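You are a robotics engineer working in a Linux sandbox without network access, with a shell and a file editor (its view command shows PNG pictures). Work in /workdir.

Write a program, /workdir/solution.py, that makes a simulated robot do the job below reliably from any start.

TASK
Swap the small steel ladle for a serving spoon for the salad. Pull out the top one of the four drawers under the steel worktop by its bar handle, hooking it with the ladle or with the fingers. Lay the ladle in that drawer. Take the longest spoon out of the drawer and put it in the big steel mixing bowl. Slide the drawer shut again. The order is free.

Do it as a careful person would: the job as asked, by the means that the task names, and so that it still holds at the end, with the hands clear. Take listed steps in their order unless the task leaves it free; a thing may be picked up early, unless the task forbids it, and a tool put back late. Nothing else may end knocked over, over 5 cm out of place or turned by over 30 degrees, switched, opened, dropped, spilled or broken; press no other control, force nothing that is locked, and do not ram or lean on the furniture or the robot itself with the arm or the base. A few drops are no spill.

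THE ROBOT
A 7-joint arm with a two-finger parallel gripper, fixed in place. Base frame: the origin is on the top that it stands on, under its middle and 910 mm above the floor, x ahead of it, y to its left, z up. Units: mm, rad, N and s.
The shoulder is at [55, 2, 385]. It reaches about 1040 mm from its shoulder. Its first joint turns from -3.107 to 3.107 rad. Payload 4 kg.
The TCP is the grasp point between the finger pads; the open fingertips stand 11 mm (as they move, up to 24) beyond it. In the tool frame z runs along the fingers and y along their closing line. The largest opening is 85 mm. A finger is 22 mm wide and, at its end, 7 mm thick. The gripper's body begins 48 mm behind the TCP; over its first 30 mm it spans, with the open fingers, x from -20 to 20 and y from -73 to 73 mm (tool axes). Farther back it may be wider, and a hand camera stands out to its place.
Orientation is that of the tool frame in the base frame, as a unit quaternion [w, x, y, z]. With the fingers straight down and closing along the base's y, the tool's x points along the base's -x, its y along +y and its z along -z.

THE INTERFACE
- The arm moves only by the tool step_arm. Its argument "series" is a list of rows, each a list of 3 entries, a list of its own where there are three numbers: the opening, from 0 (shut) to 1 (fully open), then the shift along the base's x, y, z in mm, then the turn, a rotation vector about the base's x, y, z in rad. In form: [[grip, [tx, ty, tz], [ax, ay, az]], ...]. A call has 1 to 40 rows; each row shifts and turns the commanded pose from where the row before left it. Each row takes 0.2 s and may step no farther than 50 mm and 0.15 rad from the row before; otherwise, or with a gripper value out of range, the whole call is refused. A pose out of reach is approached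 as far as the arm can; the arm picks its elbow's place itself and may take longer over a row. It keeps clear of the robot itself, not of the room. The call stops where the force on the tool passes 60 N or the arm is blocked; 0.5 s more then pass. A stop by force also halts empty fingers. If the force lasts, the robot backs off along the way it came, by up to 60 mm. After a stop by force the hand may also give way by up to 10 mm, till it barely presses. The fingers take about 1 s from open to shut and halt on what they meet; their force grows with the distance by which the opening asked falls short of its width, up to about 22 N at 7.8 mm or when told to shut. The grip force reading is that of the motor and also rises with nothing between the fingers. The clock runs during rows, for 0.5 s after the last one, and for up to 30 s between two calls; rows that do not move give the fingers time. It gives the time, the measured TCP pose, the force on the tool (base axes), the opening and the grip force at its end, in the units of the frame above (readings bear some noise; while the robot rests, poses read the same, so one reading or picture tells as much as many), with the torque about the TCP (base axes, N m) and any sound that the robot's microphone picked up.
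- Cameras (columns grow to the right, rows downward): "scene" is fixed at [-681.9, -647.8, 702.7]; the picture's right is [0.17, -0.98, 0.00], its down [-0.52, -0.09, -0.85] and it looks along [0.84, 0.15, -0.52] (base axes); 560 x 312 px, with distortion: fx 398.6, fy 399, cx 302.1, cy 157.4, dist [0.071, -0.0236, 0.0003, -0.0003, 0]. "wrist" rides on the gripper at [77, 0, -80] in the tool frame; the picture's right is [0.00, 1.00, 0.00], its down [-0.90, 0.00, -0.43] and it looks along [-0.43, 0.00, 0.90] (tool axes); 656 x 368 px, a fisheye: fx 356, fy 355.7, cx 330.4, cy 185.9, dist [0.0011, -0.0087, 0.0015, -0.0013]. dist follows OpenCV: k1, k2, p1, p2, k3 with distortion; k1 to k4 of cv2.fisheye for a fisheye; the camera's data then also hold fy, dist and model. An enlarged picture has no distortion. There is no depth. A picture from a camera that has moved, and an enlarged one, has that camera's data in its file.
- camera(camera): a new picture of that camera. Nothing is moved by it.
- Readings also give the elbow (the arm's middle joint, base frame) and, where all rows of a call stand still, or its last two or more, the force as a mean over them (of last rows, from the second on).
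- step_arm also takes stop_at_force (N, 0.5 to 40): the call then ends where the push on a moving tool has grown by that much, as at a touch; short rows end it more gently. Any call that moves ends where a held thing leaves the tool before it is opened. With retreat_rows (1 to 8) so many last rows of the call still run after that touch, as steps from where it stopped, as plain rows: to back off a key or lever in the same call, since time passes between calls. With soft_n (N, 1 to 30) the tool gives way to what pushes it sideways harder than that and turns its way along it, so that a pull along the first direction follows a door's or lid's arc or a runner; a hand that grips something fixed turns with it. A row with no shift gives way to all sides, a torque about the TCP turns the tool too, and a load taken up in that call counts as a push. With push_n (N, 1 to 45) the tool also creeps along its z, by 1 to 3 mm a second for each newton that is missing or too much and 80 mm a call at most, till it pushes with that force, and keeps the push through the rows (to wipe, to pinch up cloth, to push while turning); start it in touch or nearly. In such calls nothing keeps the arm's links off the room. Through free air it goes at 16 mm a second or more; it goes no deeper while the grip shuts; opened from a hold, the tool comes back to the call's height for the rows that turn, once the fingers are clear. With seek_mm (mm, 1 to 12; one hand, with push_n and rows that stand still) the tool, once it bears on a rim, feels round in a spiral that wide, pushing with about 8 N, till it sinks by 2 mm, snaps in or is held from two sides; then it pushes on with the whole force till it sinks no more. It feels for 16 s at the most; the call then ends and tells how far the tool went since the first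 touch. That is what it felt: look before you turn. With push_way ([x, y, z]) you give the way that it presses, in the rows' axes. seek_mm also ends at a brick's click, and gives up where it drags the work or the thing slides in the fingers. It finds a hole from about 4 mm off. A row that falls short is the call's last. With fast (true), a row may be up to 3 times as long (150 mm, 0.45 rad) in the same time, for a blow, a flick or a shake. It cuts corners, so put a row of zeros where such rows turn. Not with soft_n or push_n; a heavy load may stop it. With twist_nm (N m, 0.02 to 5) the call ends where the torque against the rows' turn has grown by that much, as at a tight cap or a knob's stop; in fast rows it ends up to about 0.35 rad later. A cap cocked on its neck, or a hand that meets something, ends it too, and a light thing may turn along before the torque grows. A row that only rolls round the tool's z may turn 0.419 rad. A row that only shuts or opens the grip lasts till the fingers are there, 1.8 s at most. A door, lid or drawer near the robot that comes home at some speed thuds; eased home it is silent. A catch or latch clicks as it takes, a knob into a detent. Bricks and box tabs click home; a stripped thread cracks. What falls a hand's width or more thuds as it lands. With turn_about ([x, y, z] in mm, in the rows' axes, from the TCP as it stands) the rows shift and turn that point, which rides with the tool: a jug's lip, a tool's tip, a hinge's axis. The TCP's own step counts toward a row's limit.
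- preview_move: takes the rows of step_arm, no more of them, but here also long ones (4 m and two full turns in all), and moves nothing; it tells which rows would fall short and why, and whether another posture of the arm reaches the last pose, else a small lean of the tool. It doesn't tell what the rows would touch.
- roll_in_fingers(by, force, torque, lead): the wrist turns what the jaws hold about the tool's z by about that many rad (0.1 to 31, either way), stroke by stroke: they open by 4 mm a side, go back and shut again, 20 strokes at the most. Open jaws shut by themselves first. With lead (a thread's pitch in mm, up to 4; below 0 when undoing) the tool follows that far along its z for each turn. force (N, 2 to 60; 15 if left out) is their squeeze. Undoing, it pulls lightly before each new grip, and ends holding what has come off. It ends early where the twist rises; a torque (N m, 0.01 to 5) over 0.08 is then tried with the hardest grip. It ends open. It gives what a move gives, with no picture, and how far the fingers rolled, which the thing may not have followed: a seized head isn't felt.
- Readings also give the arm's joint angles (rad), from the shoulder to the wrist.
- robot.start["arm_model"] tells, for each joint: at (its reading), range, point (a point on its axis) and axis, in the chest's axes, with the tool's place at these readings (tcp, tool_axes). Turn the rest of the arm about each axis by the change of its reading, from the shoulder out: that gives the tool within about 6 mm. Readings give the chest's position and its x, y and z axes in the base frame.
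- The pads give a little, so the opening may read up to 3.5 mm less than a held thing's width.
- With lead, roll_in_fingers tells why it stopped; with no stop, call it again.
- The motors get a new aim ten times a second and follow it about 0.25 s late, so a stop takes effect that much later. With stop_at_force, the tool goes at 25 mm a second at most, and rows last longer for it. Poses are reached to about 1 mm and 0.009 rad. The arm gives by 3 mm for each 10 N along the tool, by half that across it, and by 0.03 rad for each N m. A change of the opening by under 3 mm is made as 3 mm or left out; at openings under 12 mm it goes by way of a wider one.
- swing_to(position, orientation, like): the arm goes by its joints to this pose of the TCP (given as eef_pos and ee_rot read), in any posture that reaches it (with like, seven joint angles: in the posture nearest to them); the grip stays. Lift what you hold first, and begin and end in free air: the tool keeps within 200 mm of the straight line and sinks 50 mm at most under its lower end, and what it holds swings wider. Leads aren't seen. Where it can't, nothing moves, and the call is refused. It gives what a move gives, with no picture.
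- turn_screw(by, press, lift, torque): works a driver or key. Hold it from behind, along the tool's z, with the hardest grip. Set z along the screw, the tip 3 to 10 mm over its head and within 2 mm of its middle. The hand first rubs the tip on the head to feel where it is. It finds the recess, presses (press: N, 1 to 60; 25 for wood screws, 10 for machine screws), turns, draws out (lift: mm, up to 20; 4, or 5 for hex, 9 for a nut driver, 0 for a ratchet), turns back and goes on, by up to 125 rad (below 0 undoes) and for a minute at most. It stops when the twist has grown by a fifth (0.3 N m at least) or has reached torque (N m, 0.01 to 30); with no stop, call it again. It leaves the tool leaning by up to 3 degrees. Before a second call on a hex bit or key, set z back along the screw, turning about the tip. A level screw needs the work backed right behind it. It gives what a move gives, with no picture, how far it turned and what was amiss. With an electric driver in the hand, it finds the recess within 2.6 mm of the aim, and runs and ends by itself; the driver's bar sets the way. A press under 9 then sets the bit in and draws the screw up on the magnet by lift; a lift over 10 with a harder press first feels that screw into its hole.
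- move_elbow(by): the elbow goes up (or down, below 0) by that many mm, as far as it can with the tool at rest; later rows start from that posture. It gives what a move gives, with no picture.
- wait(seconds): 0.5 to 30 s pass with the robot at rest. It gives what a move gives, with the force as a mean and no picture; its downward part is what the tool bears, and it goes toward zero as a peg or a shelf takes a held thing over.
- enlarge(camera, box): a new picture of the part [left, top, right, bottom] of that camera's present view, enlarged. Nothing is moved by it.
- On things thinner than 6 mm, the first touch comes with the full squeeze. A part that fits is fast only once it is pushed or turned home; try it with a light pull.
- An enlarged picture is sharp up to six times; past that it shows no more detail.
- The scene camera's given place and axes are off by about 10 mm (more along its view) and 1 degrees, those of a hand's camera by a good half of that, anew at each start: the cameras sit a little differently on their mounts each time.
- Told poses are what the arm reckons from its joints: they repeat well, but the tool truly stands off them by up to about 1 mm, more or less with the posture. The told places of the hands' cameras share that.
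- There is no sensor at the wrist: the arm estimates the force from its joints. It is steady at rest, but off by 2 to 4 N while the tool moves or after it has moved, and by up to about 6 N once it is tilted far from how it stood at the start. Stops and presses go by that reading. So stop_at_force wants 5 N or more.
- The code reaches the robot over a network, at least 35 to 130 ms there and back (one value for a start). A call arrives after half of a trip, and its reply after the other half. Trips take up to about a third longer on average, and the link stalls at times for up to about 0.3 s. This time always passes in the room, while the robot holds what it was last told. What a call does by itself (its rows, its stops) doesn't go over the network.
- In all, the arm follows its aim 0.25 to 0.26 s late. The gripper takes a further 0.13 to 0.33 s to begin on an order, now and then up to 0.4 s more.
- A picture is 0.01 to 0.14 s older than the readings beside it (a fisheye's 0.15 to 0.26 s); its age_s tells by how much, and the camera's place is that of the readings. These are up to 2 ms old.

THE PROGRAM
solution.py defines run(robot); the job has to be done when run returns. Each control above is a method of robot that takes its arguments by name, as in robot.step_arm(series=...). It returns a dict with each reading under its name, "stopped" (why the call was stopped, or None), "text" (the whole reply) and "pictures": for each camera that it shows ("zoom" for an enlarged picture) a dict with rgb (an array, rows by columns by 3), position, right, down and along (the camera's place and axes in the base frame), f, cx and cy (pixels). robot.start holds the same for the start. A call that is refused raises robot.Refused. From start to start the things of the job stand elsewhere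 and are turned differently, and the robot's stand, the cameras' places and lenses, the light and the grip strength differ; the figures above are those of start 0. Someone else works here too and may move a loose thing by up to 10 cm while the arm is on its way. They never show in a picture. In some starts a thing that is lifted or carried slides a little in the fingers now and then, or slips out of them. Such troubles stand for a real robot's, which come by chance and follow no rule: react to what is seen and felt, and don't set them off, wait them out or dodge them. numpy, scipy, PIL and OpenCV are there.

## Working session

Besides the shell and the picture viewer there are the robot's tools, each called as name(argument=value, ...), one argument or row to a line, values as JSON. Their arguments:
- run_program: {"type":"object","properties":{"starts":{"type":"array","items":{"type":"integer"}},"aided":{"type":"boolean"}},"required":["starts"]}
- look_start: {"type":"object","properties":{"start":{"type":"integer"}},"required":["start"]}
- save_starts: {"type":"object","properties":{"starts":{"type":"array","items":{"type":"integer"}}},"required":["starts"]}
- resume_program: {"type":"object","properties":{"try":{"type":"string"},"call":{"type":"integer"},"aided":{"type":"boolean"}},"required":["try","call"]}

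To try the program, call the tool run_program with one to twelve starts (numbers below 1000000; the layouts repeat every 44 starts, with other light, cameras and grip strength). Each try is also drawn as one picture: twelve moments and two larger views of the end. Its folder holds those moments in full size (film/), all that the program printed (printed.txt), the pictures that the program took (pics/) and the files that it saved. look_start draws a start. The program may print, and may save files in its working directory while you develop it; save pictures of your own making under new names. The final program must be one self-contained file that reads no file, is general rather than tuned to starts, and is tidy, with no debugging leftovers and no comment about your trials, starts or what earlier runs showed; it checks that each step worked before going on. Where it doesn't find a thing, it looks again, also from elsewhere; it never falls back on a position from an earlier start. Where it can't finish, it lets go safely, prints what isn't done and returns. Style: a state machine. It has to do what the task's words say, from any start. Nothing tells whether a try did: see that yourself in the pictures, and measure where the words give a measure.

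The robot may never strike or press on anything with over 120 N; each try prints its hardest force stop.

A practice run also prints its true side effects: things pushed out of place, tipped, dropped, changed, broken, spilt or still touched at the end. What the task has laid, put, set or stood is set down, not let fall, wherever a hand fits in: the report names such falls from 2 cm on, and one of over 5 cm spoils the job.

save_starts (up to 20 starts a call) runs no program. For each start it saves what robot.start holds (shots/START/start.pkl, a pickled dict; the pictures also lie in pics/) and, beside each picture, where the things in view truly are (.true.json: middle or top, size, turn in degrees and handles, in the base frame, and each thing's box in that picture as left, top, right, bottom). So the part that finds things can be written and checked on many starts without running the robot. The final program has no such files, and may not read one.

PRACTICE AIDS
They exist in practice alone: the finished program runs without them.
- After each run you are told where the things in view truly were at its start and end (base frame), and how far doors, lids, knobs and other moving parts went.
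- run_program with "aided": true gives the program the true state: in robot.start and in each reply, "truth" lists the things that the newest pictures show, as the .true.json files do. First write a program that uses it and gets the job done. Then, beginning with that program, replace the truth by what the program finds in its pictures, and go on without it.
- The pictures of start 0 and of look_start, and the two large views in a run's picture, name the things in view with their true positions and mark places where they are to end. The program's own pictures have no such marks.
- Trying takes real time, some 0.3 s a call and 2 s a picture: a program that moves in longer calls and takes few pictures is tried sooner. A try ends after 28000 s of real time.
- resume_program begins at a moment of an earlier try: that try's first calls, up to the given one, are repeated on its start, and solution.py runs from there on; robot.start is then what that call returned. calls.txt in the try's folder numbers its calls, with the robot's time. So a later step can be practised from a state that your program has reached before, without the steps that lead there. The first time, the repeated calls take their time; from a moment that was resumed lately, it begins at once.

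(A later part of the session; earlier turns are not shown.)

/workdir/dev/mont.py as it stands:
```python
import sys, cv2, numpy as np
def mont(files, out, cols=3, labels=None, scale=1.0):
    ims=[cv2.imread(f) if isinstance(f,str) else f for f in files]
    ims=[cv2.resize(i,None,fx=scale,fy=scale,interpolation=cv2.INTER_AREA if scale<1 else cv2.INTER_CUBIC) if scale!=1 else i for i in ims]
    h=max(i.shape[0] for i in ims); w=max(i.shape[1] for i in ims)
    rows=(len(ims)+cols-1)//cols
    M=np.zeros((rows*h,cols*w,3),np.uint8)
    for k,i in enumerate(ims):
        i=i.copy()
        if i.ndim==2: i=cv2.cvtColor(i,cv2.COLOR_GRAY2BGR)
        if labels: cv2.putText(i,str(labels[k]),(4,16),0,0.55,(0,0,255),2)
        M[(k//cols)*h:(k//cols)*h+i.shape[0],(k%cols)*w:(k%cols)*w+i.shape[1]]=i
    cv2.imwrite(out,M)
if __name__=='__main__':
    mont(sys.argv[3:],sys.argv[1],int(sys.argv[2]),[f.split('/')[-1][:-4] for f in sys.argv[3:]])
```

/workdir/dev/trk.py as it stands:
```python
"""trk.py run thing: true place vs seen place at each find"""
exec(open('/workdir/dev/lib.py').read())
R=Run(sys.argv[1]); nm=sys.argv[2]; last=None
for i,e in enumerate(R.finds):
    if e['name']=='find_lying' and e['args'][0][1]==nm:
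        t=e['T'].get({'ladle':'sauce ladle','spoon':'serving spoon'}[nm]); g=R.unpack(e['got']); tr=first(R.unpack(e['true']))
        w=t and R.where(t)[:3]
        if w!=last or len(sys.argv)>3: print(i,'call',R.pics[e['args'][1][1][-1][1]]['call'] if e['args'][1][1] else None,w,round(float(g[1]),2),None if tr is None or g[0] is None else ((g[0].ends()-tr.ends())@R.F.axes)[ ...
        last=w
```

```bash
cd /workdir; cat dev/p_motion.py; cat dev/seeit2.py; cat dev/wrap.py
```

```text
import collections
import contextlib
import copy
import enum
import functools
import itertools

import cv2
import numpy as np
from scipy import ndimage, optimize
from scipy.spatial.transform import Rotation

UP = np.array([0.0, 0.0, 1.0])
FULL_OPENING = 85.0
EMPTY = 0.8                 # shut fingers that read less than this hold nothing
JOINT_AXES = (UP, (0, 1, 0), -UP, (0, 1, 0), -UP, (0, 1, 0), -UP)
CAMERA_PLACE = np.array([77.0, 0.0, -80.2])
CAMERA_AXES = np.array([[0.0, -0.9025, -0.4307], [1.0, 0.0, 0.0], [0.0, -0.4307, 0.9025]])


class Trouble(Exception):
    """A step did not work."""


class OutOfReach(Trouble):
    """The arm cannot get to a pose."""


# ---------------------------------------------------------------- geometry

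def unit(v):
    v = np.asarray(v, float)
    return v / np.linalg.norm(v)


def level(v):
    """The horizontal unit vector under v."""
    return unit([v[0], v[1], 0.0])


def heading(angle):
    return np.array([np.cos(angle), np.sin(angle), 0.0])


def turn(axis, angle):
    return Rotation.from_rotvec(unit(axis) * angle).as_matrix()


def axes_from(z, x):
    """Right-handed axes with this z, and with x as near as it can be to the given one."""
    z = unit(z)
    x = unit(x - z * np.dot(x, z))
    return np.column_stack([x, np.cross(z, x), z])


def camera_pose(eye, along, top):
    """The tool pose from which the hand camera at eye looks that way over the fingers, its picture's top towards top."""
    along = unit(along)
    down = unit(along * np.dot(top, along) - top)
    R = np.column_stack([np.cross(down, along), down, along]) @ turn([1, 0, 0], -0.13) @ CAMERA_AXES.T
    return eye - R @ CAMERA_PLACE, R


def between(poses, step):
    """Poses about step mm apart on the straight moves from each of the poses to the next."""
    for (p0, R0), (p, R) in zip(poses, poses[1:]):
        spin = Rotation.from_matrix(R @ R0.T).as_rotvec()
        count = int(max(np.linalg.norm(p - p0), 150 * np.linalg.norm(spin)) / step) + 1
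        for share in np.arange(1, count + 1) / count:
            yield p0 + share * (p - p0), Rotation.from_rotvec(share * spin).as_matrix() @ R0


def grid(*ranges):
    """All combinations of values from these ranges, as rows."""
    return np.stack(np.meshgrid(*(np.arange(*r) for r in ranges), indexing="ij"), axis=-1).reshape(-1, len(ranges))


class Frame:
    """The counter's frame: x to the right along its edge, y into it, z up."""

    def __init__(self, origin, inward):
        self.origin = np.array([origin[0], origin[1], 0.0])
        self.y = level(inward)
        self.x = np.cross(self.y, UP)
        self.axes = np.column_stack([self.x, self.y, UP])

    def at(self, x, y, z):
        return self.origin + self.axes @ np.array([x, y, z], float)

    def local(self, points):
        return (np.asarray(points, float) - self.origin) @ self.axes


# ---------------------------------------------------------------- the hand's shape

def tip_reach(opening):
    """How far the fingertips stand beyond the TCP."""
    return 24.0 - 13.0 * (opening / FULL_OPENING) ** 2


def hand_balls(p, R, opening):
    """Centres and radii of balls that outline fingers, gripper, camera and wrist."""
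    half, tip = opening / 2, tip_reach(opening)
    share = opening / FULL_OPENING
    mirrored = [(7.5, half + 3.5, tip - 3.5, 3.5), (7, half + 5, tip - 20, 5), (13, half + 8, tip - 45, 6),
                (6, half + 25, tip - 51, 7), (4, half / 2 + 41, -47 - 17 * share, 7),
                (4, 56 + 6 * share, -64 - 23 * share, 7), (0, 20, -65, 19)]
    balls = [(sx * x, sy * y, z, r) for x, y, z, r in mirrored for sx in (-1, 1) for sy in (-1, 1)]
    balls += [(36 * np.cos(a), 36 * np.sin(a), -87, 6) for a in np.arange(12) * np.pi / 6]
    balls += [(x, y, z, 7) for x in (-46, 89) for y in (-10, 10) for z in (-88, -110)]
    balls += [(65, 0, z, 15) for z in (-96, -130, -175)]
    balls += [(0, 0, z, r) for z, r in ((-122, 42), (-165, 44), (-210, 46), (-260, 48), (-310, 52))]
    balls = np.array(balls, float)
    return p + balls[:, :3] @ R.T, balls[:, 3]


def lowest_point(p, R, opening):
    centres, radii = hand_balls(p, R, opening)
    return (centres[:, 2] - radii).min()


def box_distance(points, low, high):
    beyond = np.maximum(np.asarray(low) - points, points - np.asarray(high))
    return np.linalg.norm(np.maximum(beyond, 0), axis=1) + np.minimum(beyond.max(axis=1), 0)


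def segment_distance(points, a, b):
    share = np.clip((points - a) @ (b - a) / np.dot(b - a, b - a), 0, 1)
    return np.linalg.norm(points - a - share[:, None] * (b - a), axis=1)


# ---------------------------------------------------------------- the arm

class Arm:
    """Moves the tool and keeps the newest readings."""

    def __init__(self, robot):
        self.robot = robot
        model = robot.start["arm_model"]
        points = np.array(model["point"])
        self.shoulder = np.array([*points[0, :2], points[1, 2]]) + robot.start["chest position"]
        self.upper = np.linalg.norm(points[3] - points[1])
        self.fore = np.linalg.norm(points[5] - points[3])
        self.hand = np.linalg.norm(np.array(model["tcp"]) - points[5])
        self.limits = np.array(model["range"])
        self.grip = min(robot.start["opening"] / FULL_OPENING, 1.0)
        self.held = None        # the utensil between the fingers, in tool axes
        self.note(robot.start)

    def note(self, reply):
        w, x, y, z = reply["ee_rot"]
        self.p = np.array(reply["eef_pos"], float)
        self.R = Rotation.from_quat([x, y, z, w]).as_matrix()
        self.joints = np.array(reply["joint angles"])
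        self.opening = reply["opening"]
        self.stopped = reply["stopped"]
        self.clicked = "heard: click" in reply["text"]
        if self.held is not None and self.opening < EMPTY:
            name, self.held = self.held.shape.name, None
            raise Trouble(f"the {name} is not between the fingers")

    def spans(self, places, R, spare=10.0):
        """Whether the wrist is neither too far nor too near with the tool at each of these places."""
        wrists = places - self.hand * R[:, 2] - self.shoulder
        distances = np.linalg.norm(wrists, axis=-1)
        return (distances > 290) & (distances < self.upper + self.fore - spare) & (np.hypot(*wrists.T[:2]) > 150)

    def posture(self, p, R, spare=10.0):
        """Joint angles that reach the pose with the elbow up, or None."""
        if not self.spans(p, R, spare):
            return None
        wrist = p - self.hand * R[:, 2] - self.shoulder
        distance = np.linalg.norm(wrist)
        bend = np.arccos((distance ** 2 - self.upper ** 2 - self.fore ** 2) / (2 * self.upper * self.fore))
        swing = np.arctan2(wrist[1], wrist[0])
        lean = (np.arctan2(np.hypot(*wrist[:2]), wrist[2])
                - np.arctan2(self.fore * np.sin(bend), self.upper + self.fore * np.cos(bend)))
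        rest = (turn(UP, swing) @ turn([0, 1, 0], lean + bend)).T @ R @ np.diag([-1.0, -1.0, 1.0])
        joints = np.array([swing, lean, 0.0, bend, -np.arctan2(rest[1, 2], rest[0, 2]),
                           np.arccos(np.clip(rest[2, 2], -1, 1)), -np.arctan2(rest[2, 1], -rest[2, 0])])
        within = np.all(joints > self.limits[:, 0] + 0.1) and np.all(joints < self.limits[:, 1] - 0.1)
        return joints if within and joints[5] > 0.25 and abs(joints[4]) < 2.4 and abs(joints[6]) < 2.65 else None

    def reaches(self, *poses, spare=10.0):
        """Whether all these poses can be reached one after another without the wrist unwinding."""
        postures = [self.posture(p, R, spare) for p, R in poses]
        return (all(q is not None for q in postures)
                and all(np.abs(a - b).max() < 1.5 for a, b in zip(postures, postures[1:])))

    def raised(self, p, R, height):
        """The point over p at this height or more, drawn in towards the robot as far as the reach demands; or None."""
        if p[2] >= height:
            return p
        points = (p + (height - p[2]) * UP - back * level(p - self.shoulder) for back in range(0, 201, 25))
        return next((point for point in points if self.reaches((point, R), spare=5)), None)

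    def balls(self, p, R, opening):
        """Centres and radii of balls that outline the hand and, with the elbow up, the forearm."""
        centres, radii = hand_balls(p, R, opening)
        wrist = p - self.hand * R[:, 2]
        distance, way = np.linalg.norm(wrist - self.shoulder), unit(wrist - self.shoulder)
        along = min((distance ** 2 + self.upper ** 2 - self.fore ** 2) / (2 * distance), self.upper)
        elbow = self.shoulder + along * way + np.sqrt(max(self.upper ** 2 - along ** 2, 0)) * axes_from(way, UP)[:, 0]
        shares = np.linspace(0.15, 1, 6)
        return np.vstack([centres, wrist + np.outer(shares, elbow - wrist)]), np.append(radii, 50 + 20 * shares)

    def tool_pose(self, joints):
        p, R = self.shoulder, np.eye(3)
        for axis, angle, length in zip(JOINT_AXES, joints, (0, self.upper, 0, self.fore, 0, self.hand, 0)):
            R = R @ turn(axis, angle)
            p = p + length * R[:, 2]
        return p, R @ np.diag([-1.0, -1.0, 1.0])

    def follow(self, poses, step=40.0, start=None, **options):
        """Goes through the poses on straight lines; True if nothing stopped it.

        A tool under load stands off its commanded pose: start then gives that pose.
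        """
        rows, (p0, R0) = [], start or (self.p, self.R)
        for p, R in poses:
            shift, spin = p - p0, Rotation.from_matrix(R @ R0.T).as_rotvec()
            count = int(max(np.linalg.norm(shift) / step, np.linalg.norm(spin) / min(0.13, step / 200))) + 1
            rows += [[self.grip, (shift / count).tolist(), (spin / count).tolist()]] * count
            p0, R0 = p, R
        rows += [[self.grip, [0, 0, 0], [0, 0, 0]]] * 2
        for first in range(0, len(rows), 40):
            self.note(self.robot.step_arm(series=rows[first:first + 40], **options))
            if self.stopped:
                return False
        return True

    def miss(self, p, R):
        """How far the tool is off a pose, with a turn counted at 100 mm a radian."""
        return np.linalg.norm(self.p - p) + 100 * Rotation.from_matrix(R @ self.R.T).magnitude()

    def check_free(self):
        if self.stopped:
            raise Trouble("the arm met something on its way")

    def line(self, p, R=None, step=40.0):
        """A straight move through free air."""
        R = self.R if R is None else R
        for allowed in (3, 6):
            if self.miss(p, R) > allowed:
                self.follow([(p, R)], step)
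                self.check_free()
        if self.miss(p, R) > 6:
            raise OutOfReach("the arm fell short of its aim")

    def travel(self, p, R):
        """A move through free air; a long one goes by the joints, since on a straight line the elbow may swing out."""
        goal = self.posture(p, R, spare=2.0)
        if goal is None:
            raise OutOfReach("a pose is out of reach")
        change = np.abs(goal - self.joints)
        if change.max() > 0.3:
            for joints in np.linspace(self.joints, goal, 2 + int(max(change[:6].max() / 0.7, change[6] / 1.3)))[1:]:
                self.swing(joints)
        self.line(p, R)

    def swing(self, joints):
        p, R = self.tool_pose(joints)
        x, y, z, w = Rotation.from_matrix(R).as_quat()
        try:
            self.note(self.robot.swing_to(position=p.tolist(), orientation=[w, x, y, z], like=joints.tolist()))
        except self.robot.Refused:
            self.follow([(p, R)])
        self.check_free()

    def set_opening(self, opening):
        self.grip = float(np.clip(opening / FULL_OPENING, 0, 1))
        self.note(self.robot.step_arm(series=[[self.grip, [0, 0, 0], [0, 0, 0]]]))
        return self.opening
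"""seeit2.py run:idx ... : whole picture (masked part dimmed) with the fit"""
exec(open('/workdir/dev/lib.py').read())
ims=[]
for a in sys.argv[1:]:
    r,i=a.split(':'); R=Run('start'+r if '_' not in r else r); e=R.finds[int(i)]; R.mount=e['mount']; A=R.args(e); g,q=find_lying(*A); tr=first(R.unpack(e['true'])) if 'true' in e else None
    p=max(A[1],key=lambda p:rate_utensil(unhidden(p,A[2],A[3]),g,1.)[0]); m=unhidden(p,A[2],A[3])
    parts=match([m],functools.partial(utensil_model,g.shape,7.),g.origin,g.axes,1.)[0]
    im=p.data['rgb'][...,::-1].copy(); im[m.fields[0][...,2]<.5]//=2
    o=utensil_model(g.shape,4,*np.round(unit(p.eye-g.origin)@g.axes,1)); im=draw(p,g.at(o.points),im,k=1); 
    for u,v in zip(*p.project(g.at(o.points))): cv2.circle(im,(int(u),int(v)),1,(0,255,0),-1)
    im=cv2.resize(im,(520,520),interpolation=cv2.INTER_AREA); cv2.putText(im,f'{a} {q:.2f} {parts.round(2)}'.replace('0.','.'),(5,20),0,.55,(0,0,255),2); ims.append(im)
    print(a,round(q,2),round(g.rest()[2],2),(unit(p.eye-g.origin)@R.F.axes).round(2),tr and (round(tr.rest()[2],2),((g.ends()-tr.ends())@R.F.axes).round().tolist()))
while len(ims)%3: ims.append(ims[0]*0)
cv2.imwrite('/workdir/dev/m.png',np.vstack([np.hstack(ims[i:i+3]) for i in range(0,len(ims),3)]))

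# ---- dev wrapper
import json as _json, pickle as _pickle, time as _time, sys as _sys
class W: T={}; npic=0; job=None; finds=[]; pics=[]; state=''; log=None; fake=False
def _truth_frame():
    d=W.T['top drawer']; a=np.array(d['axis']); a=heading(np.round(np.arctan2(a[1],a[0])/np.radians(5))*np.radians(5)); return Frame(np.array(d['handles'][0])-a*d['now'],-a)
def _lying(shape,z):
    t=W.T.get({'spoon':'serving spoon','ladle':'sauce ladle'}[shape.name])
    th=t and true_thing(shape,t)
    return th if th and abs(th.rest()[0][2]-z)<5 else None
class TrueMap:
    def __init__(s,pictures,room):
        s.x0,s.y0=-260,-460; g=np.zeros((250,260),np.uint8); F=room.frame
        cv2.rectangle(g,(3,int((74-room.pulled-s.y0)/2)),(257,int((18-s.y0)/2)),1,-1)
        for t in W.T.values():
            if 'size' in t and 'centre' in t and -160<t['centre'][2]<-100:
                a=heading(np.radians(t['yaw'])); b=np.cross(UP,a); c=np.array(t['centre'])
                P=F.local([c+a*i*t['size'][0]/2+b*j*t['size'][1]/2 for i,j in((1,1),(1,-1),(-1,-1),(-1,1))])[:,:2]
                cv2.fillPoly(g,[np.round((P-[s.x0,s.y0])/2).astype(np.int32)],0)
        s.d=cv2.distanceTransform(g,cv2.DIST_L2,5)*2
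    def gap(s,P):
        i=np.clip(np.round((P-[s.x0,s.y0])/2).astype(int),0,[259,249]); return s.d[i[...,1],i[...,0]]
def _edge(pictures):
    F=_truth_frame(); return Frame(F.at(F.local([0,0,0])[0],0,0),F.y)
def _inbowl(pictures,room):
    t=W.T.get('serving spoon')
    if t is None or t['centre'][2]<20 or np.hypot(*(np.array(t['centre'])-room.bowl.top)[:2])>125: return None
    way=heading(np.radians(t['yaw'])); lean=np.radians(t['tilt']); A=axes_from(UP*np.cos(lean)+way*np.sin(lean),way)
    return Utensil(SPOON,np.array(t['centre'])-10*A[:,2],A)
def _q(t): return t,float(t is not None)
TRUE=dict(find_edge=_edge,
  find_drawers=lambda picture,frame: frame.local(_truth_frame().at(0,0,-113))[0],
  fit_edge=lambda pictures,frame: _truth_frame(),
  find_pull=lambda pictures,frame: W.job.room.pulled if W.fake else W.T['top drawer']['now'],
  find_bowl=lambda pictures,room,near=False: Bowl(W.T['steel mixing bowl']['centre']),
  find_lying=lambda shape,pictures,room,z,expected=None: _q(expected if W.fake and expected else _lying(shape,z)),
  find_in_bowl=lambda pictures,room: room.spoon_in_bowl if W.fake else _inbowl(pictures,room),
  bowl_shows=lambda picture,room: bool(np.linalg.norm(np.array(W.T['steel mixing bowl']['centre'][:2])-(room.bowl.top+room.bowl.foot)[:2]/2)<10),
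  FloorMap=TrueMap)
def _differ(a,b):
    if a is None or b is None: return 0. if a is b else 999.
    if isinstance(a,tuple): return _differ(a[0] if a[1]>(LIKELY if b[0] else SURE) else None,b[0])
    if isinstance(a,Frame): return max(abs(np.dot(a.at(x,0,0)-b.origin,b.y)) for x in(-700,0,700))
    if isinstance(a,Utensil): return float(np.linalg.norm(np.subtract(a.ends(),b.ends()),axis=1).max())
    if hasattr(a,'gap'): return 0.
    if isinstance(a,Bowl): return float(np.linalg.norm((a.top+a.foot-b.top-b.foot)[:2])/2)
    if isinstance(b,bool): return float(bool(a)!=b)
    return float(np.linalg.norm(np.subtract(a,b)))
def _pack(x):
    if isinstance(x,Picture): return ('pic',x.data['index'])
    if isinstance(x,(list,tuple)): return ('list',[_pack(y) for y in x])
    if isinstance(x,Room): return ('room',{k:_pack(v) for k,v in vars(x).items() if k!='arm'})
    if isinstance(x,Frame): return ('frame',x.origin,x.y)
    if isinstance(x,Bowl): return ('bowl',x.foot,Rotation.from_matrix(x.axes).as_rotvec()[:2])
    if isinstance(x,Shape): return ('shape',x.name)
    if isinstance(x,Utensil): return ('thing',x.shape.name,x.origin,x.axes)
    if hasattr(x,'gap'): return ('val',None)
    return ('val',x)
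LIMIT=dict(find_edge=12,find_drawers=6,fit_edge=5,find_pull=6,find_bowl=6,find_lying=10,find_in_bowl=30,FloorMap=1,bowl_shows=.5)
def _wrap(name):
    real=globals().get(name)
    def f(*a,**k):
        e=dict(name=name,state=W.state,args=[_pack(x) for x in a],kw=k,mount=None if W.fake else W.job.mount.copy())
        got=true=None; t0=_time.time()
        if MODE!='truth': got=real(*a,**k); e['got']=_pack(got)
        e['time']=_time.time()-t0; e['notes']=list(NOTES); NOTES.clear()
        if W.T:
            true=TRUE[name](*a,**k); e['true']=_pack(true); e['T']=dict(W.T)
        W.finds.append(e)
        if MODE=='truth': return true
        if W.T:
            d=_differ(got,true)
            if d>LIMIT[name]:
                print('?',W.state,name,len(W.finds)-1,'none' if got is None else round(d),np.round(e['notes'][-1],2) if e['notes'] else '')
        return got
    globals()[name]=f
for _n in TRUE: _wrap(_n)
class Spy:
    def __init__(s,robot):
        s._r=robot; s.start=robot.start; s.Refused=robot.Refused; s._f=open('spy.txt','w'); s._n=0
        W.T={t['name']:t for t in robot.start.get('truth',[])}
    def __getattr__(s,name):
        fn=getattr(s._r,name)
        def call(**kw):
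            s._n+=1
            a={k:v for k,v in kw.items() if k!='series'}
            if 'series' in kw: a['n']=len(kw['series']); a['d']=np.round(np.sum([r[1] for r in kw['series']],0)).tolist(); a['g']=round(kw['series'][-1][0],2)
            a={k:(np.round(v,2).tolist() if isinstance(v,list) else v) for k,v in a.items()}
            try: o=fn(**kw)
            except Exception as e:
                s._f.write(f'{s._n} {W.state} {name} {a} REFUSED {e}\n'); s._f.flush(); raise
            W.T.update({t['name']:t for t in o.get('truth',[])})
            for d in (o.get('pictures') or {}).values():
                d['index']=len(W.pics); W.pics.append(dict(state=W.state,opening=W.job.arm.opening,call=s._n,held=_pack(W.job.arm.held),T=dict(W.T),caller=[_sys._getframe(i).f_code.co_name for i in range(2,5)]))
            extra=[l for l in o['text'].split('\n') if l.split(':')[0] not in('clock','eef_pos','ee_rot','ft_force','ft_torque','opening','finger_force','joint angles','elbow','chest position','chest axes',"joints allow a turn about the tool's z of")]
            if 'eef_pos' in o: s._f.write(f"{s._n} {W.state} {name} {a} -> t{o['clock']} {o['eef_pos']} F{o['ft_force']} o{o['opening']} q{np.round(o['joint angles'],2).tolist()} {extra}\n")
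            else: s._f.write(f'{s._n} {W.state} {name} {a} pic {len(W.pics)-1}\n')
            s._f.flush(); return o
        return call
def _tag(name):
    m=getattr(Job,name)
    def f(self):
        W.state=name; return m(self)
    setattr(Job,name,f)
for _s in State:
    if _s is not State.DONE: _tag(_s.name.lower())
def run(robot):
    try:
        W.job=Job(Spy(robot)); W.job.run()
    except Exception as e:
        import traceback; print('CRASH',repr(e),[f'{f.name}:{f.lineno}' for f in traceback.extract_tb(e.__traceback__)][-5:])
    _pickle.dump(dict(finds=W.finds,pics=W.pics),open('finds.pkl','wb'))
```

```bash
cd /workdir/dev; export OMP_NUM_THREADS=1; ls ../runs | tail -14; cat ../runs/026_start186/printed.txt; cat ../runs/026_start269/printed.txt; timeout 500 python seeit2.py 186:14 186:15 186:67 269:16 269:21 269:22
```

```text
025_start177
025_start181
026_start176
026_start179
026_start186
026_start187
026_start205
026_start206
026_start209
026_start211
026_start216
026_start221
026_start225
026_start269
? find_things fit_edge 2 6 
? take_spoon find_lying 14 999 [17.    0.4   0.22]
? take_spoon find_lying 15 999 [12.    0.44  0.21]
? take_spoon find_lying 16 999 [9.   0.22 0.22]
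? take_spoon find_lying 17 999 [17.    0.17  0.14]
TAKE_SPOON: the longest spoon is not to be seen
? take_spoon find_lying 25 999 [17.    0.41  0.2 ]
? take_spoon find_lying 26 999 [12.    0.44  0.21]
? take_spoon find_lying 27 999 [9.   0.22 0.22]
? take_spoon find_lying 28 999 [17.    0.19  0.15]
TAKE_SPOON: the longest spoon is not to be seen
? take_spoon find_lying 36 999 [17.    0.41  0.21]
? take_spoon find_lying 37 999 [12.    0.38  0.24]
? take_spoon find_lying 38 999 [9.   0.23 0.22]
? take_spoon find_lying 39 999 [17.    0.16  0.14]
TAKE_SPOON: the longest spoon is not to be seen
? take_spoon find_lying 46 999 [17.    0.43  0.2 ]
? take_spoon find_lying 47 999 [12.    0.4   0.21]
? take_spoon find_lying 48 999 [9.   0.22 0.21]
? take_spoon find_lying 49 999 [17.    0.19  0.13]
TAKE_SPOON: the longest spoon is not to be seen
? take_spoon find_lying 57 999 [17.    0.42  0.22]
? take_spoon find_lying 58 999 [12.    0.38  0.18]
? take_spoon find_lying 59 999 [9.   0.23 0.21]
? take_spoon find_lying 60 999 [17.    0.17  0.14]
TAKE_SPOON: the longest spoon is not to be seen
? lay_ladle find_lying 67 29 [21.    0.54  0.36]
? lay_ladle find_lying 68 29 [21.    0.56  0.35]
? lay_ladle find_lying 70 29 [21.    0.57  0.36]
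? lay_ladle find_lying 71 29 [9.   0.58 0.  ]
Not done: the longest spoon is not in the bowl.
? take_spoon find_lying 14 11 [4.   0.66 0.  ]
? take_spoon find_lying 15 12 [8.   0.68 0.37]
? take_spoon find_lying 16 999 [12.    0.39  0.33]
TAKE_SPOON: the spoon is no longer to be seen
? take_spoon find_lying 21 999 [17.    0.47  0.33]
? take_spoon find_lying 22 999 [12.    0.41  0.34]
? take_spoon find_lying 23 999 [9.   0.46 0.36]
? take_spoon find_lying 24 999 [12.    0.37  0.29]
? take_spoon find_lying 25 999 [17.    0.43  0.28]
? take_spoon find_lying 26 999 [12.    0.38  0.32]
TAKE_SPOON: the longest spoon is not to be seen
? take_spoon find_lying 35 999 [17.    0.47  0.32]
? take_spoon find_lying 36 999 [12.    0.37  0.37]
? take_spoon find_lying 37 999 [9.   0.44 0.34]
? take_spoon find_lying 38 999 [12.    0.39  0.3 ]
? take_spoon find_lying 39 999 [17.    0.41  0.38]
? take_spoon find_lying 40 999 [12.    0.36  0.33]
TAKE_SPOON: the longest spoon is not to be seen
? take_spoon find_lying 49 999 [17.    0.46  0.32]
? take_spoon find_lying 50 999 [12.    0.42  0.34]
? take_spoon find_lying 51 999 [9.   0.46 0.36]
? take_spoon find_lying 52 999 [12.    0.41  0.31]
? take_spoon find_lying 53 999 [17.    0.42  0.27]
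? take_spoon find_lying 54 999 [12.    0.42  0.36]
TAKE_SPOON: the longest spoon is not to be seen
? take_spoon find_lying 63 999 [17.    0.47  0.33]
? take_spoon find_lying 64 999 [12.    0.41  0.32]
? take_spoon find_lying 65 999 [9.   0.44 0.35]
? take_spoon find_lying 66 999 [12.    0.38  0.31]
? take_spoon find_lying 67 999 [17.    0.4   0.27]
? take_spoon find_lying 68 999 [12.    0.4   0.34]
TAKE_SPOON: the longest spoon is not to be seen
? take_ladle find_lying 74 28 [9.   0.62 0.  ]
Not done: the longest spoon is not in the bowl.
186:14 0.4 0.11 [-0.03  0.28  0.96] (np.float64(0.0), [[-2.0, 1.0, 1.0], [-1.0, 4.0, -0.0]])
186:15 0.44 0.58 [-0.03 -0.01  1.  ] (np.float64(0.0), [[-11.0, 4.0, 4.0], [-9.0, 9.0, 3.0]])
186:67 0.54 -3.1 [ 0.01 -0.2   0.98] (np.float64(-0.09), [[2.0, -4.0, -29.0], [1.0, -6.0, -3.0]])
269:16 0.39 0.27 [-0.08 -0.76  0.65] (np.float64(0.3), [[1.0, 4.0, -0.0], [1.0, 4.0, -0.0]])
269:21 0.47 0.06 [ 0.17 -0.32  0.93] (np.float64(0.3), [[-4.0, -0.0, -2.0], [-2.0, -2.0, -1.0]])
269:22 0.41 0.3 [-0.23 -0.74  0.64] (np.float64(0.3), [[2.0, 6.0, 0.0], [3.0, 5.0, 0.0]])
```

View /workdir/dev/m.png

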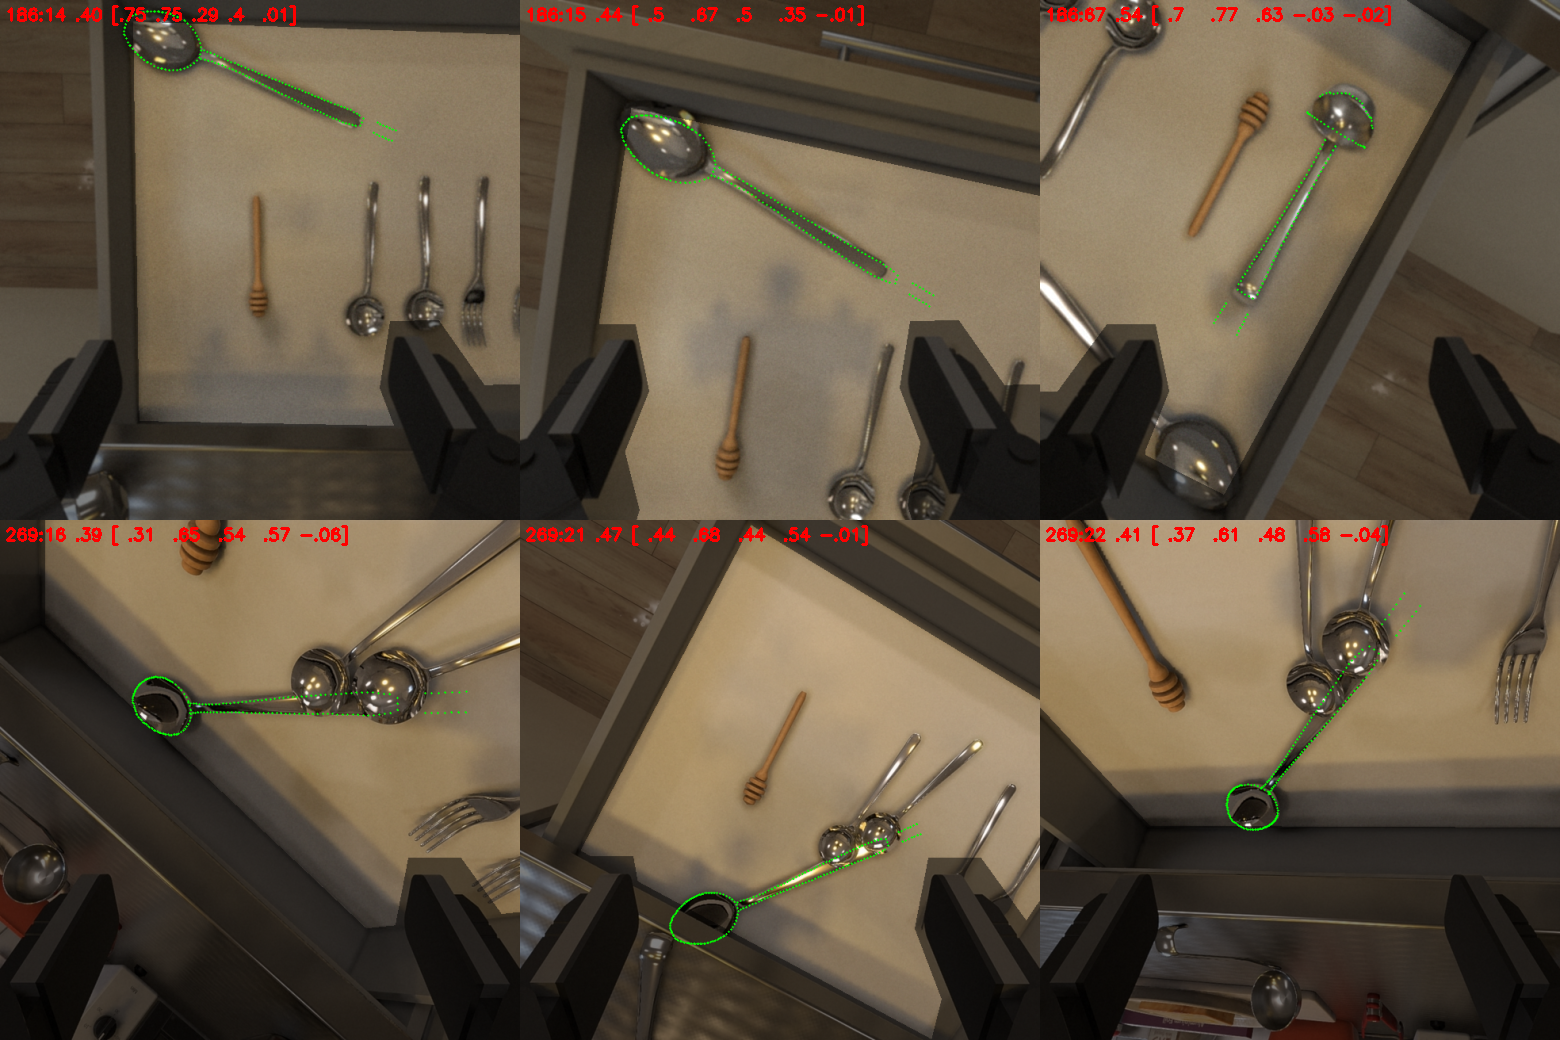

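```bash
cd /workdir/dev; export OMP_NUM_THREADS=1; cat lib.py | head -80; timeout 100 python trk.py 026_start269 spoon all | head -30;  timeout 500 python seeit2.py 269:13 269:14 269:15 225:13 225:14 225:15
```

```text
import sys,json,glob,pickle,time,os
for f in('p_motion','p_plan','p_see','truth'): exec(compile(open(f'/workdir/dev/{f}.py').read(),f,'exec'))
sys.path.insert(0,'/workdir/dev')
from vis import load
from mont import mont
def draw(pic,P,im=None,col=(0,255,0),k=1):
    if im is None: im=cv2.resize(pic.data['rgb'][...,::-1],None,fx=k,fy=k,interpolation=cv2.INTER_CUBIC)
    for u,v in zip(*pic.project(P)):
        if abs(u)<5e3 and abs(v)<5e3: cv2.circle(im,(int(round((u+.5)*k-.5)),int(round((v+.5)*k-.5))),1 if k>1 else 0,col,-1)
    return im
def field_image(pic,blur=0):
    f=pic.fields[blur]; h=(np.arctan2(f[...,1],f[...,0])%(2*np.pi))/2/np.pi*180
    return cv2.cvtColor(np.dstack([h,np.full_like(h,200),np.clip(np.linalg.norm(f[...,:2],axis=2),0,1)*255]).astype(np.uint8),cv2.COLOR_HSV2BGR)
def true_frame(T):
    d=T['top drawer']; a=np.array(d['axis']); a=heading(np.round(np.arctan2(a[1],a[0])/np.radians(5))*np.radians(5)); return Frame(np.array(d['handles'][0])-a*d['now'],-a)
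class Rb: pass
def layout(i):
    r=Rb(); r.start=pickle.load(open(f'/workdir/shots/{i}/start.pkl','rb')); arm=Arm(r); T={}
    for c in('scene','wrist'):
        for t in json.load(open(f'/workdir/shots/{i}/pics/000_{c}.true.json'))['things']: T[t['name']]=t
    room=Room(arm); room.frame=true_frame(T)
    room.bowl=Bowl(T['steel mixing bowl']['centre'])
    l=T['sauce ladle']; room.ladle=true_thing(LADLE,l)
    return arm,room
class Run:
    def __init__(s,r):
        s.dir=sorted(glob.glob(f'/workdir/runs/*{r}'))[-1]; s.name=os.path.basename(s.dir); s.start=int(s.name.split('start')[1])
        d=pickle.load(open(s.dir+'/finds.pkl','rb')); s.finds,s.pics=d['finds'],d['pics']
        s.files=sorted(glob.glob(s.dir+'/pics/*.png'))[2:]; s.mount=s.finds[0]['mount']
        s.arm,s.room=layout(s.start%44); s.F=s.room.frame
    def data(s,i):
        d={k:v for k,v in load(s.files[i]).items() if v is not None}; d['index']=i; return d
    def pic(s,i): return Picture(s.data(i),s.mount,s.pics[i]['opening'])
    def unpack(s,x):
        k=x[0]
        if k=='pic': return s.pic(x[1])
        if k=='list': return [s.unpack(y) for y in x[1]]
        if k=='room':
            r=Room(s.arm); vars(r).update({a:s.unpack(b) for a,b in x[1].items()})
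            if isinstance(r.bowl,np.ndarray): r.bowl=Bowl(r.bowl)
            return r
        if k=='bowl': return Bowl(x[1],x[2])
        if k=='frame': return Frame(x[1],x[2])
        if k=='shape': return dict(ladle=LADLE,spoon=SPOON)[x[1]]
        if k=='thing': return Utensil(dict(ladle=LADLE,spoon=SPOON)[x[1]],x[2],x[3])
        return x[1]
    def args(s,e): return [s.unpack(x) for x in e['args']]
    def show(s,ids,cols=4,scale=.6,out='/workdir/dev/m.png'):
        mont([s.files[i] for i in ids],out,cols,labels=[f"{s.start}:{i} {s.pics[i]['state']}" for i in ids],scale=scale)
    def where(s,t):
        a=heading(np.radians(t['yaw']))@s.F.axes
        return (s.F.local(t['centre']).round().astype(int).tolist(),int(np.degrees(np.arctan2(a[1],a[0]))),t['tilt'],t['foot_top_z'])
def crop(p,th,lab,size=150,k=2.6):
    u,v=p.project(th.at(th.shape.points)); c=int((u.min()+u.max())/2),int((v.min()+v.max())/2); h=int(max(np.ptp(u),np.ptp(v))/2*1.25); k=470/(2*h)
    o=utensil_model(th.shape,4,*np.round(unit(p.eye-th.origin)@th.axes,1))
    im=draw(p,th.at(o.points),k=k); im=cv2.copyMakeBorder(im,500,500,500,500,0); x,y=int(c[0]*k)+500,int(c[1]*k)+500
    im=im[y-235:y+235,x-235:x+235].copy(); cv2.putText(im,lab,(5,20),0,.6,(0,0,255),2); return im
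def floor_pic(R,e):
    A=R.args(e); m=FloorMap(*A); room=A[1]; d=m.distances
    xs,ys=np.meshgrid(np.arange(-254,254,1.1),np.arange(18,-400,-1.1)); P=room.frame.origin+np.dstack([xs,ys,xs*0+FLOOR+4])@room.frame.axes.T
    out=np.zeros(xs.shape+(3,),np.uint8)
    for p in A[0]:
        u,v=p.project(P); im=p.sample(p.data['rgb'][...,::-1].copy(),u,v); ok=(p.sample(unhidden(p,room,FLOOR).fields[0][...,2],u,v)>.5)|(out.sum(2)==0); out[ok]=im[ok]
    g=m.gap(np.dstack([xs,ys])); out[g<=0]=out[g<=0]*.6+[0,0,100]; out[(g>19)&(g<21.5)]=(0,160,0); cv2.putText(out,str(R.start),(5,20),0,.7,(255,0,0),2); return out
def true_mount(R):
    """mount that best fits the truly placed things"""
    f=R.dir+'/mount.npy'
    if os.path.exists(f): return np.load(f)
    obs=[]; seen=set()
    for e in R.finds:
        if 'T' not in e: continue
        T=e['T']; ids=lambda a:[a[1]] if a[0]=='pic' else [x[1] for x in a[1]]
        if e['name']=='find_pull':
            c=np.array([[0,-T['top drawer']['now'],BAR_HEIGHT]]); obs+=[(R.pic(i),lambda p,s,c=c:rate_bar([p],R.F,c,s)[0]) for i in ids(e['args'][0])[:1]]
        if e['name']=='find_bowl' and e['state']!='put_spoon':
            c=np.array(T['steel mixing bowl']['centre'])*[1,1,0]; obs+=[(R.pic(i),lambda p,s,c=c:match([p],bowl_model,c,np.eye(3),s)[0]@[.5,.3,.2]) for i in ids(e['args'][0])[-1:]]
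        if e['name']=='find_lying' and len(obs)<14 and first(R.unpack(e['true'])) is not None:
            th=first(R.unpack(e['true']))
            if abs(th.rest()[2])<.1: obs+=[(R.pic(i),lambda p,s,th=th:rate_utensil(p,th,s)[0]) for i in ids(e['args'][1])]
        if e['name']=='find_edge': obs+=[(R.pic(i),lambda p,s:.5*rate_edge([p],R.F,0.,s)[0,0]) for i in ids(e['args'][0])]
12 call 74 ([-14, 47, -139], 18, 3) 0.52 [[-2.0, -1.0], [-3.0, 0.0]]
13 call 77 ([-14, 47, -139], 18, 3) 0.8 [[3.0, -1.0], [-0.0, 8.0]]
14 call 88 ([-8, 33, -139], 29, 10) 0.66 [[4.0, -7.0], [-5.0, 9.0]]
15 call 99 ([5, 14, -139], 42, 3) 0.68 [[8.0, 5.0], [2.0, 12.0]]
16 call 110 ([28, -8, -138], 54, 17) 0.39 [[1.0, 4.0], [1.0, 4.0]]
21 call 128 ([28, -8, -138], 54, 17) 0.47 [[-4.0, -0.0], [-2.0, -2.0]]
22 call 132 ([28, -8, -138], 54, 17) 0.41 [[2.0, 6.0], [3.0, 5.0]]
23 call 135 ([28, -8, -138], 54, 17) 0.46 [[2.0, 1.0], [0.0, 2.0]]
24 call 138 ([28, -8, -138], 54, 17) 0.37 [[2.0, 6.0], [3.0, 5.0]]
25 call 145 ([28, -8, -138], 54, 17) 0.43 [[6.0, 5.0], [3.0, 7.0]]
26 call 148 ([28, -8, -138], 54, 17) 0.38 [[3.0, 6.0], [3.0, 5.0]]
27 call 157 ([28, -8, -138], 54, 17) 0.31 None
28 call 164 ([28, -8, -138], 54, 17) 0.46 None
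29 call 168 ([28, -8, -138], 54, 17) 0.27 None
30 call 171 ([28, -8, -138], 54, 17) 0.27 None
35 call 188 ([28, -8, -138], 54, 17) 0.47 [[-4.0, -1.0], [-2.0, -3.0]]
36 call 192 ([28, -8, -138], 54, 17) 0.37 [[4.0, 6.0], [4.0, 6.0]]
37 call 195 ([28, -8, -138], 54, 17) 0.44 [[-2.0, 0.0], [-1.0, -1.0]]
38 call 198 ([28, -8, -138], 54, 17) 0.39 [[3.0, 6.0], [4.0, 5.0]]
39 call 205 ([28, -8, -138], 54, 17) 0.41 [[-2.0, -1.0], [-0.0, -3.0]]
40 call 208 ([28, -8, -138], 54, 17) 0.36 [[3.0, 6.0], [4.0, 6.0]]
41 call 217 ([28, -8, -138], 54, 17) 0.33 None
42 call 224 ([28, -8, -138], 54, 17) 0.47 None
43 call 228 ([28, -8, -138], 54, 17) 0.28 None
44 call 231 ([28, -8, -138], 54, 17) 0.26 None
49 call 248 ([28, -8, -138], 54, 17) 0.46 [[-5.0, -2.0], [-2.0, -5.0]]
50 call 252 ([28, -8, -138], 54, 17) 0.42 [[-0.0, 2.0], [-0.0, 2.0]]
51 call 255 ([28, -8, -138], 54, 17) 0.46 [[1.0, 2.0], [1.0, 2.0]]
52 call 258 ([28, -8, -138], 54, 17) 0.41 [[2.0, 5.0], [3.0, 5.0]]
53 call 265 ([28, -8, -138], 54, 17) 0.42 [[2.0, 7.0], [4.0, 5.0]]
269:13 0.8 0.03 [-0.06 -0.74  0.67] (np.float64(0.05), [[3.0, -1.0, -0.0], [-0.0, 8.0, -0.0]])
269:14 0.66 -0.24 [-0.06 -0.74  0.68] (np.float64(0.17), [[4.0, -7.0, 1.0], [-5.0, 9.0, 0.0]])
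269:15 0.68 -0.0 [-0.09 -0.75  0.65] (np.float64(0.05), [[8.0, 5.0, -0.0], [2.0, 12.0, -0.0]])
225:13 0.77 -0.03 [-0.03 -0.74  0.67] (np.float64(0.0), [[0.0, -2.0, 0.0], [-3.0, 5.0, -0.0]])
225:14 0.74 -0.06 [-0.05 -0.74  0.68] (np.float64(0.0), [[2.0, -3.0, 1.0], [-3.0, 5.0, -0.0]])
225:15 0.61 -0.07 [-0.06 -0.73  0.68] (np.float64(0.0), [[2.0, -5.0, 1.0], [-6.0, 3.0, -0.0]])
```

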